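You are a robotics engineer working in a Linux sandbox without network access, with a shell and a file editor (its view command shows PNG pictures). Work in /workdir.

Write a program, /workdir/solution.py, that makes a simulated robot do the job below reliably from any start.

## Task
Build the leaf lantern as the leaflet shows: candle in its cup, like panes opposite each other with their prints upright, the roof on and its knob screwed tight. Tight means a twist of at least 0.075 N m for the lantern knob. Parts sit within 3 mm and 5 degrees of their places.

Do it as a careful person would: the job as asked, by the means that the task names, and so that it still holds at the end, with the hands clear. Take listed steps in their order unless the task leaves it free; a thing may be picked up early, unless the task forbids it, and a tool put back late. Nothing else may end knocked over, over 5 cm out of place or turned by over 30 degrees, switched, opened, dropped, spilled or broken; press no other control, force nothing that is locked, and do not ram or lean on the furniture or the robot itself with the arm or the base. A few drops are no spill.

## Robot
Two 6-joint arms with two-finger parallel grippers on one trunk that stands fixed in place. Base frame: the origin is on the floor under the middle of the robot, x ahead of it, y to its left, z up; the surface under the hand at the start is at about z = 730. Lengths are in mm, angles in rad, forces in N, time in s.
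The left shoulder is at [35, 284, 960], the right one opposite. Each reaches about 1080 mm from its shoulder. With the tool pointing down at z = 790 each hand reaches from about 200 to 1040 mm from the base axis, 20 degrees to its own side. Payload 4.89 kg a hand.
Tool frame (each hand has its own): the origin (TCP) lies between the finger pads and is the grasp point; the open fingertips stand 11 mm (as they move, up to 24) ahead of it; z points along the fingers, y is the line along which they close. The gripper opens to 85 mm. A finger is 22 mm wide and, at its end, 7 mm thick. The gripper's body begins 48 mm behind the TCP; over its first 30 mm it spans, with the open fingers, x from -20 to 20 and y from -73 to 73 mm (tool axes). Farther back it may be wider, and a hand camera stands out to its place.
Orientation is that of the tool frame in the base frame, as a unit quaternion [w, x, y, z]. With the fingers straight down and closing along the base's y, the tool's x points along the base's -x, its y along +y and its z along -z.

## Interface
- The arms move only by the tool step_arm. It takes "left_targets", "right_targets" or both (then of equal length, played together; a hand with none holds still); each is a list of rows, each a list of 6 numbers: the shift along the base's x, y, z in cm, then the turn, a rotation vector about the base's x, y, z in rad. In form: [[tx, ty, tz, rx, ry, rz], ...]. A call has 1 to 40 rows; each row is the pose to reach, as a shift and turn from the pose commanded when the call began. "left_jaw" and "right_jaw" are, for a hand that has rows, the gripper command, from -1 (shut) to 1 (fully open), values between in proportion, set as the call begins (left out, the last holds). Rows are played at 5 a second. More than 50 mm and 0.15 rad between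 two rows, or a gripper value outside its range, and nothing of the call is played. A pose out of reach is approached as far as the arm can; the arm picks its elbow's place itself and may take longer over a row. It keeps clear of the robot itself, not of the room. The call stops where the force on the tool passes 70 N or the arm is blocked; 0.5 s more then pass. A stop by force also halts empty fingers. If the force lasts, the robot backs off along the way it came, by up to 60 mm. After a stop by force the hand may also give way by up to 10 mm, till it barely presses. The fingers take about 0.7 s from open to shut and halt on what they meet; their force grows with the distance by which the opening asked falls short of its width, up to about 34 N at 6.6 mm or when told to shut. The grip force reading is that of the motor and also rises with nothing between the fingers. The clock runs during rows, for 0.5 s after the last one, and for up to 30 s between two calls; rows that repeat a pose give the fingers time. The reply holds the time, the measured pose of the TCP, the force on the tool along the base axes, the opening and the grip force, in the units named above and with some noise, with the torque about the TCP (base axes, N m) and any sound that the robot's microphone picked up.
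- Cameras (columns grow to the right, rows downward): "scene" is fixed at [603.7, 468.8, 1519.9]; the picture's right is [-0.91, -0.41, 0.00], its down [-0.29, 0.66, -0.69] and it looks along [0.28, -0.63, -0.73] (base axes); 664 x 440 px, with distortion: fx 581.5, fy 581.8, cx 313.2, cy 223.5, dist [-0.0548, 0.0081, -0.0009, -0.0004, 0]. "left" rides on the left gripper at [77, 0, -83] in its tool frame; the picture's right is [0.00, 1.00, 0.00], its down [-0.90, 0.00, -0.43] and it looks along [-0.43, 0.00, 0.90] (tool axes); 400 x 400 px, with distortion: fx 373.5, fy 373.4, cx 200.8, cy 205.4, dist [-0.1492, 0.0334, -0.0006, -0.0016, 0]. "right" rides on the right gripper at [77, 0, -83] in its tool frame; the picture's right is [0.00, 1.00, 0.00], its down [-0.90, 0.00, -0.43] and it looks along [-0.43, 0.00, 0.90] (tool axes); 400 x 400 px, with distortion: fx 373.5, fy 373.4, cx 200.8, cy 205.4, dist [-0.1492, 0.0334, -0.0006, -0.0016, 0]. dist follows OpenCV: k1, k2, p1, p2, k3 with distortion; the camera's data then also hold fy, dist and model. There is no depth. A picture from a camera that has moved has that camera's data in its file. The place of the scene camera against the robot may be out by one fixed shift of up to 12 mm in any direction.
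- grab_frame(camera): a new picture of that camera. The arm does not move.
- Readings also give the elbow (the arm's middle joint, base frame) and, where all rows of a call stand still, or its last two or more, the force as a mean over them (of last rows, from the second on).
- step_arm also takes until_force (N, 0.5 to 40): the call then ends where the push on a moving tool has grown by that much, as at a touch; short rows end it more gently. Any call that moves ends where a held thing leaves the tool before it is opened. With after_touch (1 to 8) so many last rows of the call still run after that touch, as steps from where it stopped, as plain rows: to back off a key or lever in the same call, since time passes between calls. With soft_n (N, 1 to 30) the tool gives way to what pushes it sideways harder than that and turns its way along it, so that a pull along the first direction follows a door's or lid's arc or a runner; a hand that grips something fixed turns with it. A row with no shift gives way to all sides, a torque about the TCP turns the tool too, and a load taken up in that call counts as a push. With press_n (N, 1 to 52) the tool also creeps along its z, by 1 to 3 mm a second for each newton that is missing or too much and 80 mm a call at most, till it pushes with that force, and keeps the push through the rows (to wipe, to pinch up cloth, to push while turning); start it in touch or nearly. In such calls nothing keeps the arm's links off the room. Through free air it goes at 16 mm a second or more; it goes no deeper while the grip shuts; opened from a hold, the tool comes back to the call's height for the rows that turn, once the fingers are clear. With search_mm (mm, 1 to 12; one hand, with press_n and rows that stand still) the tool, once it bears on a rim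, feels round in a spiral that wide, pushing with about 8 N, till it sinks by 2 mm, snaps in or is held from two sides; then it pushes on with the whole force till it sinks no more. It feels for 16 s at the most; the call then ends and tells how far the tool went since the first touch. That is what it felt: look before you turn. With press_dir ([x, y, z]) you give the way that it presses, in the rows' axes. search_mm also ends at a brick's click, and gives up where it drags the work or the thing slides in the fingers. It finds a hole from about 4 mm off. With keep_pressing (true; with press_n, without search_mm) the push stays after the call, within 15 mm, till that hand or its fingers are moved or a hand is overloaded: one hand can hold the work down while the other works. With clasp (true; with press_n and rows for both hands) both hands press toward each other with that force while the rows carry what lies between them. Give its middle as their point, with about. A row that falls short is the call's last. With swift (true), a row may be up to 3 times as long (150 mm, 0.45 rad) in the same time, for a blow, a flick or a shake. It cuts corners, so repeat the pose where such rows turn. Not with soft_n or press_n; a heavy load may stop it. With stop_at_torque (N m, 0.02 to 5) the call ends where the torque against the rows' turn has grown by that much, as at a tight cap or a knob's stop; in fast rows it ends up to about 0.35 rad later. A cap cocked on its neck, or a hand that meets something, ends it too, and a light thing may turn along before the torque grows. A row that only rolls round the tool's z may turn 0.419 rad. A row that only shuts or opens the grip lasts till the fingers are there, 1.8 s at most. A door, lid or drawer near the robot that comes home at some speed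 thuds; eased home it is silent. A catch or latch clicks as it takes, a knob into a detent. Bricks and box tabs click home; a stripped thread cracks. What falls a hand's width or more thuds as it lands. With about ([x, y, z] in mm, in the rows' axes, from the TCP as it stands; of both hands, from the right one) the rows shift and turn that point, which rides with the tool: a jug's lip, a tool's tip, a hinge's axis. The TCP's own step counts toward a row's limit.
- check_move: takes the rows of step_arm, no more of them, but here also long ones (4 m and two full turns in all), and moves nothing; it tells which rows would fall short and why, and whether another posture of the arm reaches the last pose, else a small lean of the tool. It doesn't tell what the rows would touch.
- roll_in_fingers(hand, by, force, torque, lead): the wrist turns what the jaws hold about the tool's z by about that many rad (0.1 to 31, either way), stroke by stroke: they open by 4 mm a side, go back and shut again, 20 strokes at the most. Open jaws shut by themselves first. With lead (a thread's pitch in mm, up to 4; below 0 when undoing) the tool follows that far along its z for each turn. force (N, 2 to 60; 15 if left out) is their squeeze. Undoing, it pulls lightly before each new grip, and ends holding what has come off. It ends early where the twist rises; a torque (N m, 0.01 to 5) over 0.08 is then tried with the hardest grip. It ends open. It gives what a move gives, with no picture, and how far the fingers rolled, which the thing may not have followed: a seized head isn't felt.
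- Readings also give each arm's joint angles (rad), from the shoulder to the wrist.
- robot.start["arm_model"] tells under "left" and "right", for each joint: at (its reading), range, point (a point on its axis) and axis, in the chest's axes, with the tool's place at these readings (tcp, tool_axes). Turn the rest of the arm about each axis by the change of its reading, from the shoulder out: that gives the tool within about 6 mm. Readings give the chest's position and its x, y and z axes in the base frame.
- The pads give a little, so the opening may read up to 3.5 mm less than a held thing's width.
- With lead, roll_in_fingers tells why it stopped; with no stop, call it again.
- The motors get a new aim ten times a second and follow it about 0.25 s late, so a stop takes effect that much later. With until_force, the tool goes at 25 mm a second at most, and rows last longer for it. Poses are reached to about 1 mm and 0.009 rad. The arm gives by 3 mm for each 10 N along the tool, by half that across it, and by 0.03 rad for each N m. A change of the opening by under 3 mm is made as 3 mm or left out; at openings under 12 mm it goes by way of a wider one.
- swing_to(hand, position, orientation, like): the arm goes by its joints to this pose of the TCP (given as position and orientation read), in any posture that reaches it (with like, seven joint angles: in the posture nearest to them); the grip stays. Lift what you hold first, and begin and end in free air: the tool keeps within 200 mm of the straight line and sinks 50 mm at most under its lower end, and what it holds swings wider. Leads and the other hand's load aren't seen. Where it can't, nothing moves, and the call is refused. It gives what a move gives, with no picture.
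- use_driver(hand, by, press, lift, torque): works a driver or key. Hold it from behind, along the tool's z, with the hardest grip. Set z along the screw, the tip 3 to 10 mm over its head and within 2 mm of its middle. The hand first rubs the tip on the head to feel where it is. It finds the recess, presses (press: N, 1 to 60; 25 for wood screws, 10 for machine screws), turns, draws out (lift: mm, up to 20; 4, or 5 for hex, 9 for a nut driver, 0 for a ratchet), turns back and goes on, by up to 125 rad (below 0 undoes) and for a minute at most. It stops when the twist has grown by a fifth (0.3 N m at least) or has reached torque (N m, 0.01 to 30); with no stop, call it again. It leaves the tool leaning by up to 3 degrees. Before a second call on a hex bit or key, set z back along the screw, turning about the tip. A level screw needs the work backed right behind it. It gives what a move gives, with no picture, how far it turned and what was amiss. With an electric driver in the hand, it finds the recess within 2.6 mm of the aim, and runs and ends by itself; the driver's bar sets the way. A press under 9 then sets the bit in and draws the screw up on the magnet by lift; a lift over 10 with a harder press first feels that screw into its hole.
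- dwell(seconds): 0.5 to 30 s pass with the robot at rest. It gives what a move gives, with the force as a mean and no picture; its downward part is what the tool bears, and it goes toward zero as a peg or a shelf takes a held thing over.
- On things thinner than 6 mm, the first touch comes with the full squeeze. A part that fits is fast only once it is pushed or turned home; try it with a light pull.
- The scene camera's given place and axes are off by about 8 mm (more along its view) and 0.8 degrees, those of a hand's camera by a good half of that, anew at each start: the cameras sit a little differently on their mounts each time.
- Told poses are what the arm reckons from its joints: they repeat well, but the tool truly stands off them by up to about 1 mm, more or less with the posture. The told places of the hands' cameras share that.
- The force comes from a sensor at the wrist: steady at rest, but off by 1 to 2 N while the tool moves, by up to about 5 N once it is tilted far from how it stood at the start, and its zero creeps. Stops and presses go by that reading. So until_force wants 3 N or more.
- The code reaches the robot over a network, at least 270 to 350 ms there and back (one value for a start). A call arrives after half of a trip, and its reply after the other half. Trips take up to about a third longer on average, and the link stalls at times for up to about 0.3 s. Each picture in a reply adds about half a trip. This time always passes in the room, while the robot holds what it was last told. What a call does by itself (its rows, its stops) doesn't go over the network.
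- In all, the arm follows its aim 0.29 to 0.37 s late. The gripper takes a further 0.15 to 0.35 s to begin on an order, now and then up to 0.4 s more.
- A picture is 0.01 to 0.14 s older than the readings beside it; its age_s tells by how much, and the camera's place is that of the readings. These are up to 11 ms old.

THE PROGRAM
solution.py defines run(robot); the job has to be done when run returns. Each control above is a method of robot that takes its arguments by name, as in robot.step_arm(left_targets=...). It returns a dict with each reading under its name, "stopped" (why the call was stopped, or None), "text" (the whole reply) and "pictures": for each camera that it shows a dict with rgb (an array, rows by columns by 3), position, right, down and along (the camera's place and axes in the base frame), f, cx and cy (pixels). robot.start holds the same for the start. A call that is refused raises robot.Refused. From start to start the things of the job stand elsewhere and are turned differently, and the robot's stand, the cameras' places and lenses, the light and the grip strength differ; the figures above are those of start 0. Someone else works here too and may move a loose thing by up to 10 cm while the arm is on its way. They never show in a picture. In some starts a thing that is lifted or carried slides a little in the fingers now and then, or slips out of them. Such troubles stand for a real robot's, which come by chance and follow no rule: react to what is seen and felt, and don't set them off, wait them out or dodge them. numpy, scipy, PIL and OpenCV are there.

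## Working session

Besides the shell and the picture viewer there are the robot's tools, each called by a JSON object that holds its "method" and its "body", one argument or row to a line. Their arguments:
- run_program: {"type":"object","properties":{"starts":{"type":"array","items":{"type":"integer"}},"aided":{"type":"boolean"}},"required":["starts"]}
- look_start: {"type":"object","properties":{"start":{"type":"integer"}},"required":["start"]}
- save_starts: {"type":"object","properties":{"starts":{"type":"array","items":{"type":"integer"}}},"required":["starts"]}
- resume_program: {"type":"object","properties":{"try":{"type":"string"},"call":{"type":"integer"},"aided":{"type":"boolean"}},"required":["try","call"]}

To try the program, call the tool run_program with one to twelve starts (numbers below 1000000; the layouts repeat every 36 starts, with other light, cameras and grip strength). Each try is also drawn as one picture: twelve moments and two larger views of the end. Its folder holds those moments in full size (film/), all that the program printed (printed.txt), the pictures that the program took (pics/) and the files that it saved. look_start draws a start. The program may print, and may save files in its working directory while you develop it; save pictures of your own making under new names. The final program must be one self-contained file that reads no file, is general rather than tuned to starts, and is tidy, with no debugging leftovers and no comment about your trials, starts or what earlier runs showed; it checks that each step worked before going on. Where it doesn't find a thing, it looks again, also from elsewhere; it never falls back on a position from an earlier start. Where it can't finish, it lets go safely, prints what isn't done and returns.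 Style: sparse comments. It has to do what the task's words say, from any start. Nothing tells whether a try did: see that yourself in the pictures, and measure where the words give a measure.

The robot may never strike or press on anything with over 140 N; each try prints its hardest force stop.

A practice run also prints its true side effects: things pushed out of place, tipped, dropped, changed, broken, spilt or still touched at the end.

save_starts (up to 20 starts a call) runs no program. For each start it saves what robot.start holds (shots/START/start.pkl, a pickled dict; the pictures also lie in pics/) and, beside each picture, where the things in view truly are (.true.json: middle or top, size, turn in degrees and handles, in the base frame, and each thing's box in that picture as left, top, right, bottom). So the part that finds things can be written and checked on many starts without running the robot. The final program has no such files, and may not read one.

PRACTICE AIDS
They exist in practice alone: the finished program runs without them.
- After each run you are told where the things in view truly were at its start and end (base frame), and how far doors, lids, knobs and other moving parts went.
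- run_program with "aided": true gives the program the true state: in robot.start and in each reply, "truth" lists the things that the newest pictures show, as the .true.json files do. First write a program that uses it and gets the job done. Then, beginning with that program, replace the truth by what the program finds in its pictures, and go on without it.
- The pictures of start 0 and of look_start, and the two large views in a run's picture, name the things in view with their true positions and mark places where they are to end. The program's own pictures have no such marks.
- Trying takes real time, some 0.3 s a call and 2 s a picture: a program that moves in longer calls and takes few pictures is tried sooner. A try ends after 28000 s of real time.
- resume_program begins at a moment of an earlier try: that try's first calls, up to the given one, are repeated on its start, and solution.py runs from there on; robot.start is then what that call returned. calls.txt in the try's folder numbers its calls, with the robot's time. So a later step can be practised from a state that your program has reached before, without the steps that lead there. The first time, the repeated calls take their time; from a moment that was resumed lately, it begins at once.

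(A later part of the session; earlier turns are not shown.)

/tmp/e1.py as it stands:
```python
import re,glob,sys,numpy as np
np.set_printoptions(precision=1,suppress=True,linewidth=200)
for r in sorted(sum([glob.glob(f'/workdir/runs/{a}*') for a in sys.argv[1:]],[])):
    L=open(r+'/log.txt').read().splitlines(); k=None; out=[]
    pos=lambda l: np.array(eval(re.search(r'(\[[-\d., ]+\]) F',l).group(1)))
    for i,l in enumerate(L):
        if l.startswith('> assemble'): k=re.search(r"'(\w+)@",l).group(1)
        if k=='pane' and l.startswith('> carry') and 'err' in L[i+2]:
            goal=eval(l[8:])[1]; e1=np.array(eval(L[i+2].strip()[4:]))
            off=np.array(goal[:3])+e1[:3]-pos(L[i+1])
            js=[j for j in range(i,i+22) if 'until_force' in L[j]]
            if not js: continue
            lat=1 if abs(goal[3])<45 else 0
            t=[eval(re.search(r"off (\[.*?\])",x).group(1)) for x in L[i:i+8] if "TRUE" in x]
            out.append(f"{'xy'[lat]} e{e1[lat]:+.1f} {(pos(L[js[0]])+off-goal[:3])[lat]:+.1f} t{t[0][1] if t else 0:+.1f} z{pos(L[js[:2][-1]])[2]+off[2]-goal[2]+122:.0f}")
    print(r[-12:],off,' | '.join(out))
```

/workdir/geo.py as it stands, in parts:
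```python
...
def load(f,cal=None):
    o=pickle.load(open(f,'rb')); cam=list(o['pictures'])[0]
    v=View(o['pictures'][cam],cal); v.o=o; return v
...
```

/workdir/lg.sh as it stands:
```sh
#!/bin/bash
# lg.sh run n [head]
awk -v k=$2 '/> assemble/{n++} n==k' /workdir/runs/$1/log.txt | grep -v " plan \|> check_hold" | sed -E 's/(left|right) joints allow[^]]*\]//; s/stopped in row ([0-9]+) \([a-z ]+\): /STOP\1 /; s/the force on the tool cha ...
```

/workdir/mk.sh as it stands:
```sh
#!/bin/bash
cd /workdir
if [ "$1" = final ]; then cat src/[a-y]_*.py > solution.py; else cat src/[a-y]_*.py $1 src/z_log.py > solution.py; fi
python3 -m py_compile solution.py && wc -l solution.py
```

{"method": "run_program", "body": {
  "starts": [59,60,61,62,63,64,65,66,67,68,69,70]
}}

```text
start 59: the program ran to its end; ended at 819 s after 283 calls; force stops 0; side effects: none; picture: runs/034_start59/film.png
truly, at the start (base frame, mm): lantern cup middle [877.0, 103.0, 751.0], turned -90.0 degrees; battery candle middle [877.0, 25.0, 772.0], turned -90.0 degrees; grooved post middle [752.0, -110.0, 796.0], turned -90.0 degrees; grooved post middle [752.0, -170.0, 796.0], turned -90.0 degrees; grooved post middle [812.0, -110.0, 796.0], turned -90.0 degrees; grooved post middle [812.0, -170.0, 796.0], turned -90.0 degrees; fern pane middle [738.0, 210.0, 785.0], turned -90.0 degrees; fern pane middle [902.0, 210.0, 785.0], turned -90.0 degrees; berry pane middle [790.0, 210.0, 785.0], turned -90.0 degrees; berry pane middle [846.0, 210.0, 785.0], turned -90.0 degrees; lantern roof middle [852.0, -290.0, 772.0], turned -90.0 degrees; lantern knob middle [877.0, -43.0, 755.0], turned -90.0 degrees; slate lantern base middle [742.0, 25.0, 757.0], turned -90.0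 degrees
truly, at the end (base frame, mm): grooved post middle [790.0, 73.0, 804.0], turned -90.0 degrees; grooved post middle [694.0, -23.0, 804.0], turned -89.0 degrees; grooved post middle [694.0, 73.0, 804.0], turned -90.0 degrees; fern pane middle [694.0, 24.0, 811.0], turned -90.0 degrees; berry pane middle [742.0, 73.0, 811.0], turned 0.0 degrees; lantern roof middle [742.0, 25.0, 882.0], turned -90.0 degrees; lantern knob middle [742.0, 25.0, 917.0], turned -88.0 degrees

start 60: the program ran to its end; ended at 712 s after 256 calls; force stops 0; side effects: none; picture: runs/034_start60/film.png
truly, at the start (base frame, mm): lantern cup middle [927.0, 153.0, 751.0], turned -90.0 degrees; battery candle middle [927.0, 75.0, 772.0], turned -90.0 degrees; grooved post middle [802.0, -60.0, 796.0], turned -90.0 degrees; grooved post middle [802.0, -120.0, 796.0], turned -90.0 degrees; grooved post middle [862.0, -60.0, 796.0], turned -90.0 degrees; grooved post middle [862.0, -120.0, 796.0], turned -90.0 degrees; fern pane middle [788.0, 260.0, 785.0], turned -90.0 degrees; fern pane middle [952.0, 260.0, 785.0], turned -90.0 degrees; berry pane middle [840.0, 260.0, 785.0], turned -90.0 degrees; berry pane middle [896.0, 260.0, 785.0], turned -90.0 degrees; lantern roof middle [902.0, -240.0, 772.0], turned -90.0 degrees; lantern knob middle [927.0, 7.0, 755.0], turned -90.0 degrees
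truly, at the end (base frame, mm): grooved post middle [840.0, 27.0, 804.0], turned 0.0 degrees; grooved post middle [744.0, 27.0, 804.0], turned -90.0 degrees; berry pane middle [793.0, 27.0, 811.0], turned 1.0 degrees; lantern roof middle [792.0, 75.0, 882.0], turned -90.0 degrees; lantern knob middle [792.0, 75.0, 917.0], turned -90.0 degrees

start 61: the program ran to its end; ended at 802 s after 285 calls; force stops 0; side effects: none; picture: runs/034_start61/film.png
truly, at the start (base frame, mm): lantern cup middle [877.0, 103.0, 751.0], turned -90.0 degrees; battery candle middle [877.0, 25.0, 772.0], turned -90.0 degrees; grooved post middle [752.0, -110.0, 796.0], turned -90.0 degrees; grooved post middle [752.0, -170.0, 796.0], turned -90.0 degrees; grooved post middle [812.0, -110.0, 796.0], turned -90.0 degrees; grooved post middle [812.0, -170.0, 796.0], turned -90.0 degrees; fern pane middle [738.0, 210.0, 785.0], turned -90.0 degrees; fern pane middle [902.0, 210.0, 785.0], turned -90.0 degrees; berry pane middle [790.0, 210.0, 785.0], turned -90.0 degrees; berry pane middle [846.0, 210.0, 785.0], turned -90.0 degrees; lantern roof middle [852.0, -290.0, 772.0], turned -90.0 degrees; lantern knob middle [877.0, -43.0, 755.0], turned -90.0 degrees; slate lantern base middle [742.0, 25.0, 757.0], turned -90.0 degrees; lantern board middle [812.0, 25.0, 744.0], turned -90.0 degrees
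truly, at the end (base frame, mm): grooved post middle [790.0, 73.0, 804.0], turned -90.0 degrees; grooved post middle [694.0, -23.0, 804.0], turned -90.0 degrees; grooved post middle [694.0, 73.0, 804.0], turned -90.0 degrees; fern pane middle [694.0, 26.0, 811.0], turned -90.0 degrees; berry pane middle [743.0, 73.0, 811.0], turned 0.0 degrees; lantern roof middle [742.0, 25.0, 882.0], turned -89.0 degrees; lantern knob middle [742.0, 25.0, 917.0], turned -86.0 degrees

start 62: the program ran to its end; ended at 731 s after 257 calls; force stops 0; side effects: none; picture: runs/034_start62/film.png
truly, at the start (base frame, mm): lantern cup middle [877.0, 103.0, 751.0], turned -90.0 degrees; battery candle middle [877.0, 25.0, 772.0], turned -90.0 degrees; grooved post middle [752.0, -110.0, 796.0], turned -90.0 degrees; grooved post middle [752.0, -170.0, 796.0], turned -90.0 degrees; grooved post middle [812.0, -110.0, 796.0], turned -90.0 degrees; grooved post middle [812.0, -170.0, 796.0], turned -90.0 degrees; fern pane middle [738.0, 210.0, 785.0], turned -90.0 degrees; fern pane middle [902.0, 210.0, 785.0], turned -90.0 degrees; berry pane middle [790.0, 210.0, 785.0], turned -90.0 degrees; berry pane middle [846.0, 210.0, 785.0], turned -90.0 degrees; lantern roof middle [852.0, -290.0, 772.0], turned -90.0 degrees; lantern knob middle [877.0, -43.0, 755.0], turned -90.0 degrees; slate lantern base middle [742.0, 25.0, 757.0], turned -90.0 degrees; bud posy middle [752.0, 708.0, 806.0], turned -90.0 degrees
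truly, at the end (base frame, mm): grooved post middle [790.0, 73.0, 804.0], turned -90.0 degrees; grooved post middle [694.0, -23.0, 804.0], turned -90.0 degrees; grooved post middle [694.0, 73.0, 804.0], turned -89.0 degrees; fern pane middle [694.0, 24.0, 811.0], turned -90.0 degrees; berry pane middle [742.0, 73.0, 811.0], turned 0.0 degrees; lantern roof middle [742.0, 25.0, 882.0], turned -90.0 degrees; lantern knob middle [742.0, 25.0, 917.0], turned -89.0 degrees; bud posy middle [752.0, 708.0, 806.0], turned -90.0 degrees

start 63: the program ran to its end; ended at 722 s after 254 calls; force stops 0; side effects: none; picture: runs/034_start63/film.png
truly, at the start (base frame, mm): lantern cup middle [877.0, 103.0, 751.0], turned -90.0 degrees; battery candle middle [877.0, 25.0, 772.0], turned -90.0 degrees; grooved post middle [752.0, -110.0, 796.0], turned -90.0 degrees; grooved post middle [752.0, -170.0, 796.0], turned -90.0 degrees; grooved post middle [812.0, -110.0, 796.0], turned -90.0 degrees; grooved post middle [812.0, -170.0, 796.0], turned -90.0 degrees; fern pane middle [738.0, 210.0, 785.0], turned -90.0 degrees; fern pane middle [902.0, 210.0, 785.0], turned -90.0 degrees; berry pane middle [790.0, 210.0, 785.0], turned -90.0 degrees; berry pane middle [846.0, 210.0, 785.0], turned -90.0 degrees; lantern roof middle [852.0, -290.0, 772.0], turned -90.0 degrees; lantern knob middle [877.0, -43.0, 755.0], turned -90.0 degrees; slate lantern base middle [742.0, 25.0, 757.0], turned -90.0 degrees; lantern board middle [812.0, 25.0, 744.0], turned -90.0 degrees
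truly, at the end (base frame, mm): grooved post middle [790.0, 73.0, 804.0], turned -91.0 degrees; grooved post middle [694.0, -23.0, 804.0], turned -90.0 degrees; grooved post middle [694.0, 73.0, 804.0], turned -90.0 degrees; fern pane middle [694.0, 25.0, 811.0], turned -90.0 degrees; berry pane middle [743.0, 73.0, 811.0], turned 0.0 degrees; lantern roof middle [742.0, 25.0, 882.0], turned -91.0 degrees; lantern knob middle [742.0, 25.0, 917.0], turned -90.0 degrees

start 64: the program ran to its end; ended at 736 s after 256 calls; force stops 0; side effects: none; picture: runs/034_start64/film.png
truly, at the start (base frame, mm): lantern cup middle [877.0, 103.0, 751.0], turned -90.0 degrees; battery candle middle [877.0, 25.0, 772.0], turned -90.0 degrees; grooved post middle [752.0, -110.0, 796.0], turned -90.0 degrees; grooved post middle [752.0, -170.0, 796.0], turned -90.0 degrees; grooved post middle [812.0, -110.0, 796.0], turned -90.0 degrees; grooved post middle [812.0, -170.0, 796.0], turned -90.0 degrees; fern pane middle [738.0, 210.0, 785.0], turned -90.0 degrees; fern pane middle [902.0, 210.0, 785.0], turned -90.0 degrees; berry pane middle [790.0, 210.0, 785.0], turned -90.0 degrees; berry pane middle [846.0, 210.0, 785.0], turned -90.0 degrees; lantern roof middle [852.0, -290.0, 772.0], turned -90.0 degrees; lantern knob middle [877.0, -43.0, 755.0], turned -90.0 degrees
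truly, at the end (base frame, mm): grooved post middle [790.0, 73.0, 804.0], turned -90.0 degrees; grooved post middle [694.0, -23.0, 804.0], turned -90.0 degrees; grooved post middle [694.0, 73.0, 804.0], turned -91.0 degrees; fern pane middle [694.0, 25.0, 811.0], turned -90.0 degrees; berry pane middle [743.0, 73.0, 811.0], turned 0.0 degrees; lantern roof middle [742.0, 25.0, 882.0], turned -90.0 degrees; lantern knob middle [742.0, 25.0, 917.0], turned -89.0 degrees

start 65: the program ran to its end; ended at 747 s after 263 calls; force stops 0; side effects: none; picture: runs/034_start65/film.png
truly, at the start (base frame, mm): lantern cup middle [877.0, 103.0, 751.0], turned -90.0 degrees; battery candle middle [877.0, 25.0, 772.0], turned -90.0 degrees; grooved post middle [752.0, -110.0, 796.0], turned -90.0 degrees; grooved post middle [752.0, -170.0, 796.0], turned -90.0 degrees; grooved post middle [812.0, -110.0, 796.0], turned -90.0 degrees; grooved post middle [812.0, -170.0, 796.0], turned -90.0 degrees; fern pane middle [738.0, 210.0, 785.0], turned -90.0 degrees; fern pane middle [902.0, 210.0, 785.0], turned -90.0 degrees; berry pane middle [790.0, 210.0, 785.0], turned -90.0 degrees; berry pane middle [846.0, 210.0, 785.0], turned -90.0 degrees; lantern roof middle [852.0, -290.0, 772.0], turned -90.0 degrees; lantern knob middle [877.0, -43.0, 755.0], turned -90.0 degrees; slate lantern base middle [742.0, 25.0, 757.0], turned -90.0 degrees
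truly, at the end (base frame, mm): grooved post middle [790.0, 73.0, 804.0], turned -90.0 degrees; grooved post middle [694.0, 73.0, 804.0], turned -89.0 degrees; grooved post middle [694.0, -23.0, 804.0], turned -90.0 degrees; fern pane middle [694.0, 25.0, 811.0], turned -90.0 degrees; berry pane middle [742.0, 74.0, 811.0], turned 0.0 degrees; lantern roof middle [742.0, 25.0, 882.0], turned -90.0 degrees; lantern knob middle [742.0, 25.0, 917.0], turned -87.0 degrees

start 66: the program ran to its end; ended at 723 s after 254 calls; force stops 0; side effects: none; picture: runs/034_start66/film.png
truly, at the start (base frame, mm): lantern cup middle [877.0, 103.0, 751.0], turned -90.0 degrees; battery candle middle [877.0, 25.0, 772.0], turned -90.0 degrees; grooved post middle [752.0, -110.0, 796.0], turned -90.0 degrees; grooved post middle [752.0, -170.0, 796.0], turned -90.0 degrees; grooved post middle [812.0, -110.0, 796.0], turned -90.0 degrees; grooved post middle [812.0, -170.0, 796.0], turned -90.0 degrees; fern pane middle [738.0, 210.0, 785.0], turned -90.0 degrees; fern pane middle [902.0, 210.0, 785.0], turned -90.0 degrees; berry pane middle [790.0, 210.0, 785.0], turned -90.0 degrees; berry pane middle [846.0, 210.0, 785.0], turned -90.0 degrees; lantern roof middle [852.0, -290.0, 772.0], turned -90.0 degrees; lantern knob middle [877.0, -43.0, 755.0], turned -90.0 degrees
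truly, at the end (base frame, mm): grooved post middle [790.0, 73.0, 804.0], turned -89.0 degrees; grooved post middle [694.0, -23.0, 804.0], turned -89.0 degrees; grooved post middle [694.0, 73.0, 804.0], turned -90.0 degrees; fern pane middle [694.0, 24.0, 811.0], turned -90.0 degrees; berry pane middle [742.0, -23.0, 811.0], turned 0.0 degrees; berry pane middle [741.0, 73.0, 811.0], turned 0.0 degrees; lantern roof middle [742.0, 25.0, 882.0], turned -90.0 degrees; lantern knob middle [742.0, 25.0, 917.0], turned -87.0 degrees; bud posy middle [752.0, 708.0, 806.0], turned -90.0 degrees

start 67: the program ran to its end; ended at 732 s after 256 calls; force stops 0; side effects: none; picture: runs/034_start67/film.png
truly, at the start (base frame, mm): lantern cup middle [877.0, 103.0, 751.0], turned -90.0 degrees; battery candle middle [877.0, 25.0, 772.0], turned -90.0 degrees; grooved post middle [752.0, -110.0, 796.0], turned -90.0 degrees; grooved post middle [752.0, -170.0, 796.0], turned -90.0 degrees; grooved post middle [812.0, -110.0, 796.0], turned -90.0 degrees; grooved post middle [812.0, -170.0, 796.0], turned -90.0 degrees; fern pane middle [738.0, 210.0, 785.0], turned -90.0 degrees; fern pane middle [902.0, 210.0, 785.0], turned -90.0 degrees; berry pane middle [790.0, 210.0, 785.0], turned -90.0 degrees; berry pane middle [846.0, 210.0, 785.0], turned -90.0 degrees; lantern roof middle [852.0, -290.0, 772.0], turned -90.0 degrees; lantern knob middle [877.0, -43.0, 755.0], turned -90.0 degrees; slate lantern base middle [742.0, 25.0, 757.0], turned -90.0 degrees; lantern board middle [812.0, 25.0, 744.0], turned -90.0 degrees
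truly, at the end (base frame, mm): grooved post middle [790.0, 73.0, 804.0], turned -89.0 degrees; grooved post middle [694.0, 73.0, 804.0], turned -90.0 degrees; grooved post middle [694.0, -23.0, 804.0], turned -89.0 degrees; fern pane middle [694.0, 25.0, 811.0], turned -90.0 degrees; berry pane middle [742.0, 73.0, 811.0], turned 0.0 degrees; lantern roof middle [742.0, 25.0, 882.0], turned -90.0 degrees; lantern knob middle [742.0, 25.0, 917.0], turned -90.0 degrees

start 68: the program ran to its end; ended at 749 s after 259 calls; force stops 0; side effects: none; picture: runs/034_start68/film.png
truly, at the start (base frame, mm): lantern cup middle [877.0, 103.0, 751.0], turned -90.0 degrees; battery candle middle [877.0, 25.0, 772.0], turned -90.0 degrees; grooved post middle [752.0, -110.0, 796.0], turned -90.0 degrees; grooved post middle [752.0, -170.0, 796.0], turned -90.0 degrees; grooved post middle [812.0, -110.0, 796.0], turned -90.0 degrees; grooved post middle [812.0, -170.0, 796.0], turned -90.0 degrees; fern pane middle [738.0, 210.0, 785.0], turned -90.0 degrees; fern pane middle [902.0, 210.0, 785.0], turned -90.0 degrees; berry pane middle [790.0, 210.0, 785.0], turned -90.0 degrees; berry pane middle [846.0, 210.0, 785.0], turned -90.0 degrees; lantern roof middle [852.0, -290.0, 772.0], turned -90.0 degrees; lantern knob middle [877.0, -43.0, 755.0], turned -90.0 degrees; slate lantern base middle [742.0, 25.0, 757.0], turned -90.0 degrees; lantern board middle [812.0, 25.0, 744.0], turned -90.0 degrees
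truly, at the end (base frame, mm): grooved post middle [790.0, 73.0, 804.0], turned -90.0 degrees; grooved post middle [694.0, -23.0, 804.0], turned -90.0 degrees; grooved post middle [694.0, 73.0, 804.0], turned -90.0 degrees; fern pane middle [694.0, 24.0, 811.0], turned -90.0 degrees; berry pane middle [742.0, 73.0, 811.0], turned 0.0 degrees; lantern roof middle [742.0, 25.0, 882.0], turned -89.0 degrees; lantern knob middle [742.0, 25.0, 917.0], turned -87.0 degrees

start 69: the program ran to its end; ended at 703 s after 254 calls; force stops 0; side effects: none; picture: runs/034_start69/film.png
truly, at the start (base frame, mm): lantern cup middle [877.0, 103.0, 751.0], turned -90.0 degrees; battery candle middle [877.0, 25.0, 772.0], turned -90.0 degrees; grooved post middle [752.0, -110.0, 796.0], turned -90.0 degrees; grooved post middle [752.0, -170.0, 796.0], turned -90.0 degrees; grooved post middle [812.0, -110.0, 796.0], turned -90.0 degrees; grooved post middle [812.0, -170.0, 796.0], turned -90.0 degrees; fern pane middle [738.0, 210.0, 785.0], turned -90.0 degrees; fern pane middle [902.0, 210.0, 785.0], turned -90.0 degrees; berry pane middle [790.0, 210.0, 785.0], turned -90.0 degrees; berry pane middle [846.0, 210.0, 785.0], turned -90.0 degrees; lantern roof middle [852.0, -290.0, 772.0], turned -90.0 degrees; lantern knob middle [877.0, -43.0, 755.0], turned -90.0 degrees; bud posy middle [752.0, 708.0, 806.0], turned -90.0 degrees; slate lantern base middle [742.0, 25.0, 757.0], turned -90.0 degrees
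truly, at the end (base frame, mm): grooved post middle [790.0, -23.0, 804.0], turned -89.0 degrees; grooved post middle [790.0, 73.0, 804.0], turned -90.0 degrees; grooved post middle [694.0, -23.0, 804.0], turned -90.0 degrees; grooved post middle [694.0, 73.0, 804.0], turned -89.0 degrees; fern pane middle [694.0, 26.0, 811.0], turned -90.0 degrees; berry pane middle [742.0, -24.0, 811.0], turned 0.0 degrees; berry pane middle [742.0, 74.0, 811.0], turned 0.0 degrees; lantern roof middle [742.0, 25.0, 882.0], turned -90.0 degrees; lantern knob middle [742.0, 25.0, 917.0], turned -87.0 degrees; bud posy middle [752.0, 708.0, 806.0], turned -90.0 degrees

start 70: the program ran to its end; ended at 726 s after 254 calls; force stops 0; side effects: none; picture: runs/034_start70/film.png
truly, at the start (base frame, mm): lantern cup middle [877.0, 103.0, 751.0], turned -90.0 degrees; battery candle middle [877.0, 25.0, 772.0], turned -90.0 degrees; grooved post middle [752.0, -110.0, 796.0], turned -90.0 degrees; grooved post middle [752.0, -170.0, 796.0], turned -90.0 degrees; grooved post middle [812.0, -110.0, 796.0], turned -90.0 degrees; grooved post middle [812.0, -170.0, 796.0], turned -90.0 degrees; fern pane middle [738.0, 210.0, 785.0], turned -90.0 degrees; fern pane middle [902.0, 210.0, 785.0], turned -90.0 degrees; berry pane middle [790.0, 210.0, 785.0], turned -90.0 degrees; berry pane middle [846.0, 210.0, 785.0], turned -90.0 degrees; lantern roof middle [852.0, -290.0, 772.0], turned -90.0 degrees; lantern knob middle [877.0, -43.0, 755.0], turned -90.0 degrees; slate lantern base middle [742.0, 25.0, 757.0], turned -90.0 degrees; lantern board middle [812.0, 25.0, 744.0], turned -90.0 degrees
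truly, at the end (base frame, mm): grooved post middle [790.0, -23.0, 804.0], turned -90.0 degrees; grooved post middle [790.0, 73.0, 804.0], turned -89.0 degrees; grooved post middle [694.0, -23.0, 804.0], turned -89.0 degrees; grooved post middle [694.0, 73.0, 804.0], turned -90.0 degrees; fern pane middle [693.0, 25.0, 811.0], turned -90.0 degrees; berry pane middle [742.0, -23.0, 811.0], turned 0.0 degrees; berry pane middle [742.0, 73.0, 811.0], turned 0.0 degrees; lantern roof middle [742.0, 24.0, 882.0], turned -90.0 degrees; lantern knob middle [742.0, 24.0, 917.0], turned -87.0 degrees
```

```bash
cd /workdir && ./st.py 034; grep -h "< tighten" runs/034*/log.txt | sort | uniq -c; grep -h "stopped:" runs/034*/log.txt | sed -E 's/.*fingers rolled/rolled/' | cut -c1-200 | head -4; python3 - <<'EOF'
import glob,re,collections
c=collections.Counter()
for f in sorted(glob.glob('/workdir/runs/03[34]*/log.txt')):
    for l in open(f):
        if l.startswith('< verify'): c[l.strip()]+=1
print(c)
EOF
```

```text
034_start59 steps 12 ['#283', 't819'] 
     5:post hold 0.84 1.63 0.9
     11:roof #230 < identify roof@[792.3, -271.5, 740.8]
034_start60 steps 12 ['#256', 't711'] 
     12:knob hold 0.66 2.28 0.76
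034_start61 steps 12 ['#285', 't802'] 
     8:pane hold 0.87 16.21 0.87
     11:roof SLIP #211 t470 r n27  [836.1, -244.3, 860.5] stopped in row 9
     11:roof #233 < identify roof@[851.6, -287.5, 741.3]
034_start62 steps 12 ['#257', 't731'] 
034_start63 steps 12 ['#254', 't722'] 
034_start64 steps 12 ['#256', 't736'] 
     8:pane hold 0.84 5.81 0.85
034_start65 steps 12 ['#263', 't747'] 
     5:post tries3
034_start66 steps 12 ['#254', 't723'] 
034_start67 steps 12 ['#256', 't732'] 
034_start68 steps 12 ['#259', 't749'] 
     8:pane hold 0.82 5.55 0.84
     8:pane tries2
034_start69 steps 12 ['#254', 't703'] 
     3:post hold 0.85 1.91 0.91
034_start70 steps 12 ['#254', 't726'] 
     12 < tighten True
rolled: 7.645 | strokes: 5 | stopped: the twist at the wrist rose to the torque asked for
rolled: 7.54 | strokes: 5 | stopped: the twist at the wrist rose to the torque asked for
rolled: 7.697 | strokes: 5 | stopped: the twist at the wrist rose to the torque asked for
rolled: 7.697 | strokes: 5 | stopped: the twist at the wrist rose to the torque asked for
Counter({'< verify True': 169})
```

```bash
cd /workdir && ./lg.sh 034_start65 5 200 210 | grep -v "err \|watch\|pic \|^> \|^< carry" | cut -c1-170; python3 /tmp/e1.py 034 2>&1 | tail -8
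```

```text
  #102 t226 r n6 {'right_jaw': -0.2} [812.0, -109.2, 889.4] F [-0.3, 0.5, 0.5] T [-0.09, -0.06, -0.02] w 34.0 
    fit post v [103] share 0.84 pos [812.24, -110.14, 740.74] moved [0.26, -0.84, 0.0] rot [0.02, 0.16, -0.27] yaw 0.1 lean [0.2, -0.0]
  #104 t231 r n15 {'until_force': 8} [811.1, -109.9, 838.3] F [0.0, 1.2, 0.6] T [-0.15, -0.03, -0.01] w 34.0 
    fit post v [105] share 0.86 pos [812.53, -110.2, 740.74] moved [0.28, -0.06, -0.0] rot [-0.05, -0.09, -0.1] yaw 0.0 lean [0.1, 0.0]
  #106 t234 r n4 {'right_jaw': -1.0} [811.1, -109.9, 838.4] F [0.1, 1.3, 0.8] T [-0.17, 0.05, -0.01] w 18.1 
    fit post v [107] share 0.92 pos [812.51, -110.02, 740.69] moved [-0.02, -0.16, 0.0] rot [-0.0, 0.01, 0.01] yaw 0.3 lean [0.1, -0.1]
< pick ['right', [812.24, -110.14, 838.65, 0.13, 0.0], [[0.0, 0.0, 97.9], [[-1.0, -0.0, -0.0], [0.0, 1.0, -0.0], [0.0, -0.0, -1.0]]], 0.16, [693.96, 73.04, 846.64, 0.18, 
  #108 t240 r n25  [691.9, 73.4, 894.0] F [-0.3, 0.5, 0.7] T [-0.06, -0.09, 0.0] w 18.1 
    fit base v [110] share 0.99 pos [742.53, 25.99, 740.74] moved [-0.04, 1.0, -0.0] rot [0.0, 0.0, -0.02] yaw 0.2 lean [0.0, -0.0]
    fit post v [109, 110] share 0.82 pos [693.4, 73.23, 798.93] moved [-0.04, -0.04, 14.46] rot [0.01, -0.0, -0.0] yaw 0.3 lean [0.1, -0.1]
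    fit post v [109, 110] share 0.93 pos [693.89, 73.22, 797.77] moved [0.49, -0.01, -1.16] rot [-0.02, -0.73, -0.0] yaw 0.3 lean [-0.6, -0.1]
< check_hold None
< checked [0.82, 1.37, 0.93]
  #111 t246 r n30 {'until_force': 3.5} [693.4, 73.1, 849.8] F [0.8, 0.6, 0.3] T [-0.13, -0.05, -0.01] w 18.1 STOP22 force by as much as was asked; the commanded pose now 
  #112 t250 r n13  [692.9, 73.2, 893.0] F [-0.2, 0.7, 0.4] T [-0.11, -0.05, -0.03] w 18.1 
    fit base v [114] share 0.99 pos [742.53, 25.95, 740.74] moved [-0.05, 0.97, -0.0] rot [0.0, 0.0, -0.02] yaw 0.2 lean [0.0, -0.0]
    fit post v [113, 114] share 0.93 pos [693.6, 73.0, 796.14] moved [0.1, 0.16, 11.51] rot [0.01, -0.09, -0.0] yaw 0.3 lean [0.1, 0.1]
    fit post v [113, 114] share 0.95 pos [693.54, 73.01, 796.39] moved [-0.06, 0.01, 0.25] rot [0.01, -0.1, -0.0] yaw 0.3 lean [-0.0, 0.1]
< check_hold None
< checked [0.93, 0.0, 0.95]
  #115 t255 r n30 {'until_force': 3.5} [693.9, 73.0, 857.9] F [0.0, 1.2, -0.2] T [-0.17, -0.09, 0.01] w 18.1 STOP17 force by as much as was asked; the commanded pose now 
  #116 t259 r n12  [694.2, 74.1, 893.7] F [-0.2, 0.5, 0.4] T [-0.08, -0.04, -0.02] w 18.1 
    fit base v [118] share 0.99 pos [742.5, 25.96, 740.74] moved [-0.08, 0.97, -0.0] rot [0.0, 0.0, -0.02] yaw 0.2 lean [0.0, -0.0]
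    fit post v [117, 118] share 0.95 pos [694.7, 74.22, 796.87] moved [0.62, -0.04, 11.58] rot [-0.02, -0.4, 0.0] yaw 0.2 lean [0.2, -0.2]
    fit post v [117, 118] share 0.94 pos [694.66, 74.2, 797.33] moved [-0.04, -0.02, 0.46] rot [0.0, -0.22, 0.0] yaw 0.2 lean [-0.0, -0.2]
< check_hold None
< checked [0.95, 0.0, 0.94]
  #119 t266 r n30 {'until_force': 3.5} [694.2, 73.3, 846.7] F [0.2, -0.3, 0.7] T [-0.11, -0.07, -0.01] w 18.1 STOP26 force by as much as was asked; the commanded pose now
< insert True
  #120 t268 r n4 {'right_jaw': -0.29} [693.9, 74.2, 846.7] F [0.0, -0.0, 0.2] T [0.01, -0.03, -0.02] w 30.0 
  #122 t271 r n8  [694.2, 74.3, 900.9] F [-0.2, 0.2, 0.3] T [-0.04, -0.07, -0.03] w 30.0 
    fit base v [124] share 0.99 pos [742.51, 26.02, 740.74] moved [-0.07, 1.03, -0.0] rot [0.0, 0.0, -0.02] yaw 0.2 lean [0.0, -0.0]
    fit post v [121, 123, 124] share 0.86 pos [694.33, 73.01, 748.85] moved [0.1, -0.04, 0.11] rot [-0.01, 0.08, 0.16] yaw 0.3 lean [0.1, 0.0]
< verify True
< assemble None
/034_start63 [-1.   1.  -0.7] x e+0.4 +0.1 t+0.0 z0 | x e+0.0 -0.2 t+0.0 z0 | y e+0.3 -0.6 t+0.0 z-0 | y e+0.1 +0.2 t+0.0 z0
/034_start64 [-0.5 -0.2 -0.9] x e-0.3 +0.3 t+0.0 z-0 | x e+0.4 -0.4 t+0.0 z6 | y e+0.1 -0.2 t+0.0 z0 | y e+0.5 +0.7 t+0.0 z0
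/034_start65 [ 0.1 -0.3 -0.5] x e-0.7 -0.0 t+0.0 z-0 | x e+1.1 +0.7 t+0.0 z0 | y e+0.3 -0.5 t+0.0 z0 | y e+0.2 -0.1 t+0.0 z0
/034_start66 [0.2 1.1 0.8] x e+0.0 -0.2 t+0.0 z-0 | x e-0.1 -0.1 t+0.0 z-0 | y e-0.5 +0.0 t+0.0 z0 | y e+0.2 +0.3 t+0.0 z0
/034_start67 [ 0.8 -0.   0.4] x e+0.4 +0.6 t+0.0 z-0 | x e+0.5 -0.2 t+0.0 z0 | y e+0.0 -0.3 t+0.0 z-0 | y e-0.2 -0.4 t+0.0 z0
/034_start68 [-0.4  0.5 -1.6] x e-0.4 -0.3 t+0.0 z0 | x e-0.4 -0.0 t+0.0 z6 | x e-0.1 -0.0 t+0.0 z6 | y e-0.3 -0.1 t+0.0 z0 | y e+0.1 +0.7 t+0.0 z0
/034_start69 [-1.6  1.  -0.1] x e-0.7 -0.5 t+0.0 z0 | x e+0.8 +0.4 t+0.0 z0 | y e-0.0 -0.6 t+0.0 z0 | y e+0.6 -0.5 t+0.0 z0
/034_start70 [ 0.4  0.4 -0.5] x e-0.6 +0.3 t+0.0 z-0 | x e-0.4 -0.3 t+0.0 z-0 | y e+0.1 +0.5 t+0.0 z0 | y e+0.2 +0.1 t+0.0 z0
```

```bash
cd /workdir && python3 - <<'EOF'
import glob,json,collections,re
L={}
for f in glob.glob('/workdir/shots/*/**/*.true.json',recursive=True):
    n=int(re.search(r'shots/(\d+)',f).group(1)); d=json.load(open(f)); d=d if isinstance(d,list) else d.get('things',d)
    for x in d:
        if 'roof' in x['name']:
            c=x.get('centre') or x.get('middle'); L[n%36]=(round(c[0])-110,round(c[1])+315)
G=collections.defaultdict(list)
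for n in sorted(L): G[L[n]].append(n)
for k in sorted(G): print(k,G[k])
EOF
./mk.sh final; cp solution.py old/solution_final1.py; grep -n "#" solution.py | cut -c1-150; grep -c "" solution.py; grep -nE "open\(|pickle|truth|print\(" solution.py
```

```text
(742, -75) [0, 1]
(742, -25) [4, 10, 15]
(742, 25) [3, 5, 6, 7, 12, 17, 19, 21, 23, 25, 26, 27, 28, 29, 30, 31, 32, 33, 34, 35]
(742, 75) [2, 9, 14]
(792, 25) [8, 13]
(792, 75) [11, 16, 18, 20, 22, 24]
1404 solution.py
24:# ---------------------------------------------------------------- geometry
85:# ---------------------------------------------------------------- shapes
239:# ---------------------------------------------------------------- pictures
299:        depth = 2 if part.kind in TINTS else 1  # brass shows no edge against brass behind it either
357:        tones[..., 0] += 0.55 * tones[..., 1] * (kind == "post")  # tells its ruddy wood from the rack's in any shade
556:# ---------------------------------------------------------------- arms
593:        wound = self.side * (joints[-1] - joints[0])  # the joints tell on which whole turn the hand's yaw is
696:# ---------------------------------------------------------------- keeping clear
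774:# ---------------------------------------------------------------- finding things
777:# Poses of the left hand for a look over the board, z counted from the board; the right hand mirrors them.
780:# Distance, yaw and tilt of the left hand for the pictures of the base that measure its camera.
782:# Yaw and tilt of the left hand for close looks at a spot, best first.
1020:# ---------------------------------------------------------------- building
1022:# Heights of the fingertips and of the grip's middle over the foot, width there, openings for taking and letting go.
1026:# Height of the seat over the base's foot, and the depth to which the part sinks in on its way there.
1030:# upright is the hand's tilt at which the held part stands upright; final tells whether place is at its seat.
1079:    # ------------------------------------------------------------ planning a grasp
1173:    # ------------------------------------------------------------ taking and placing
1402:    except Exception as trouble:  # whatever went wrong, the hands still have to let go and come clear
1404
1403:        print(f"Stopped: {trouble}. Not done: {', '.join(builder.undone())}.")
```

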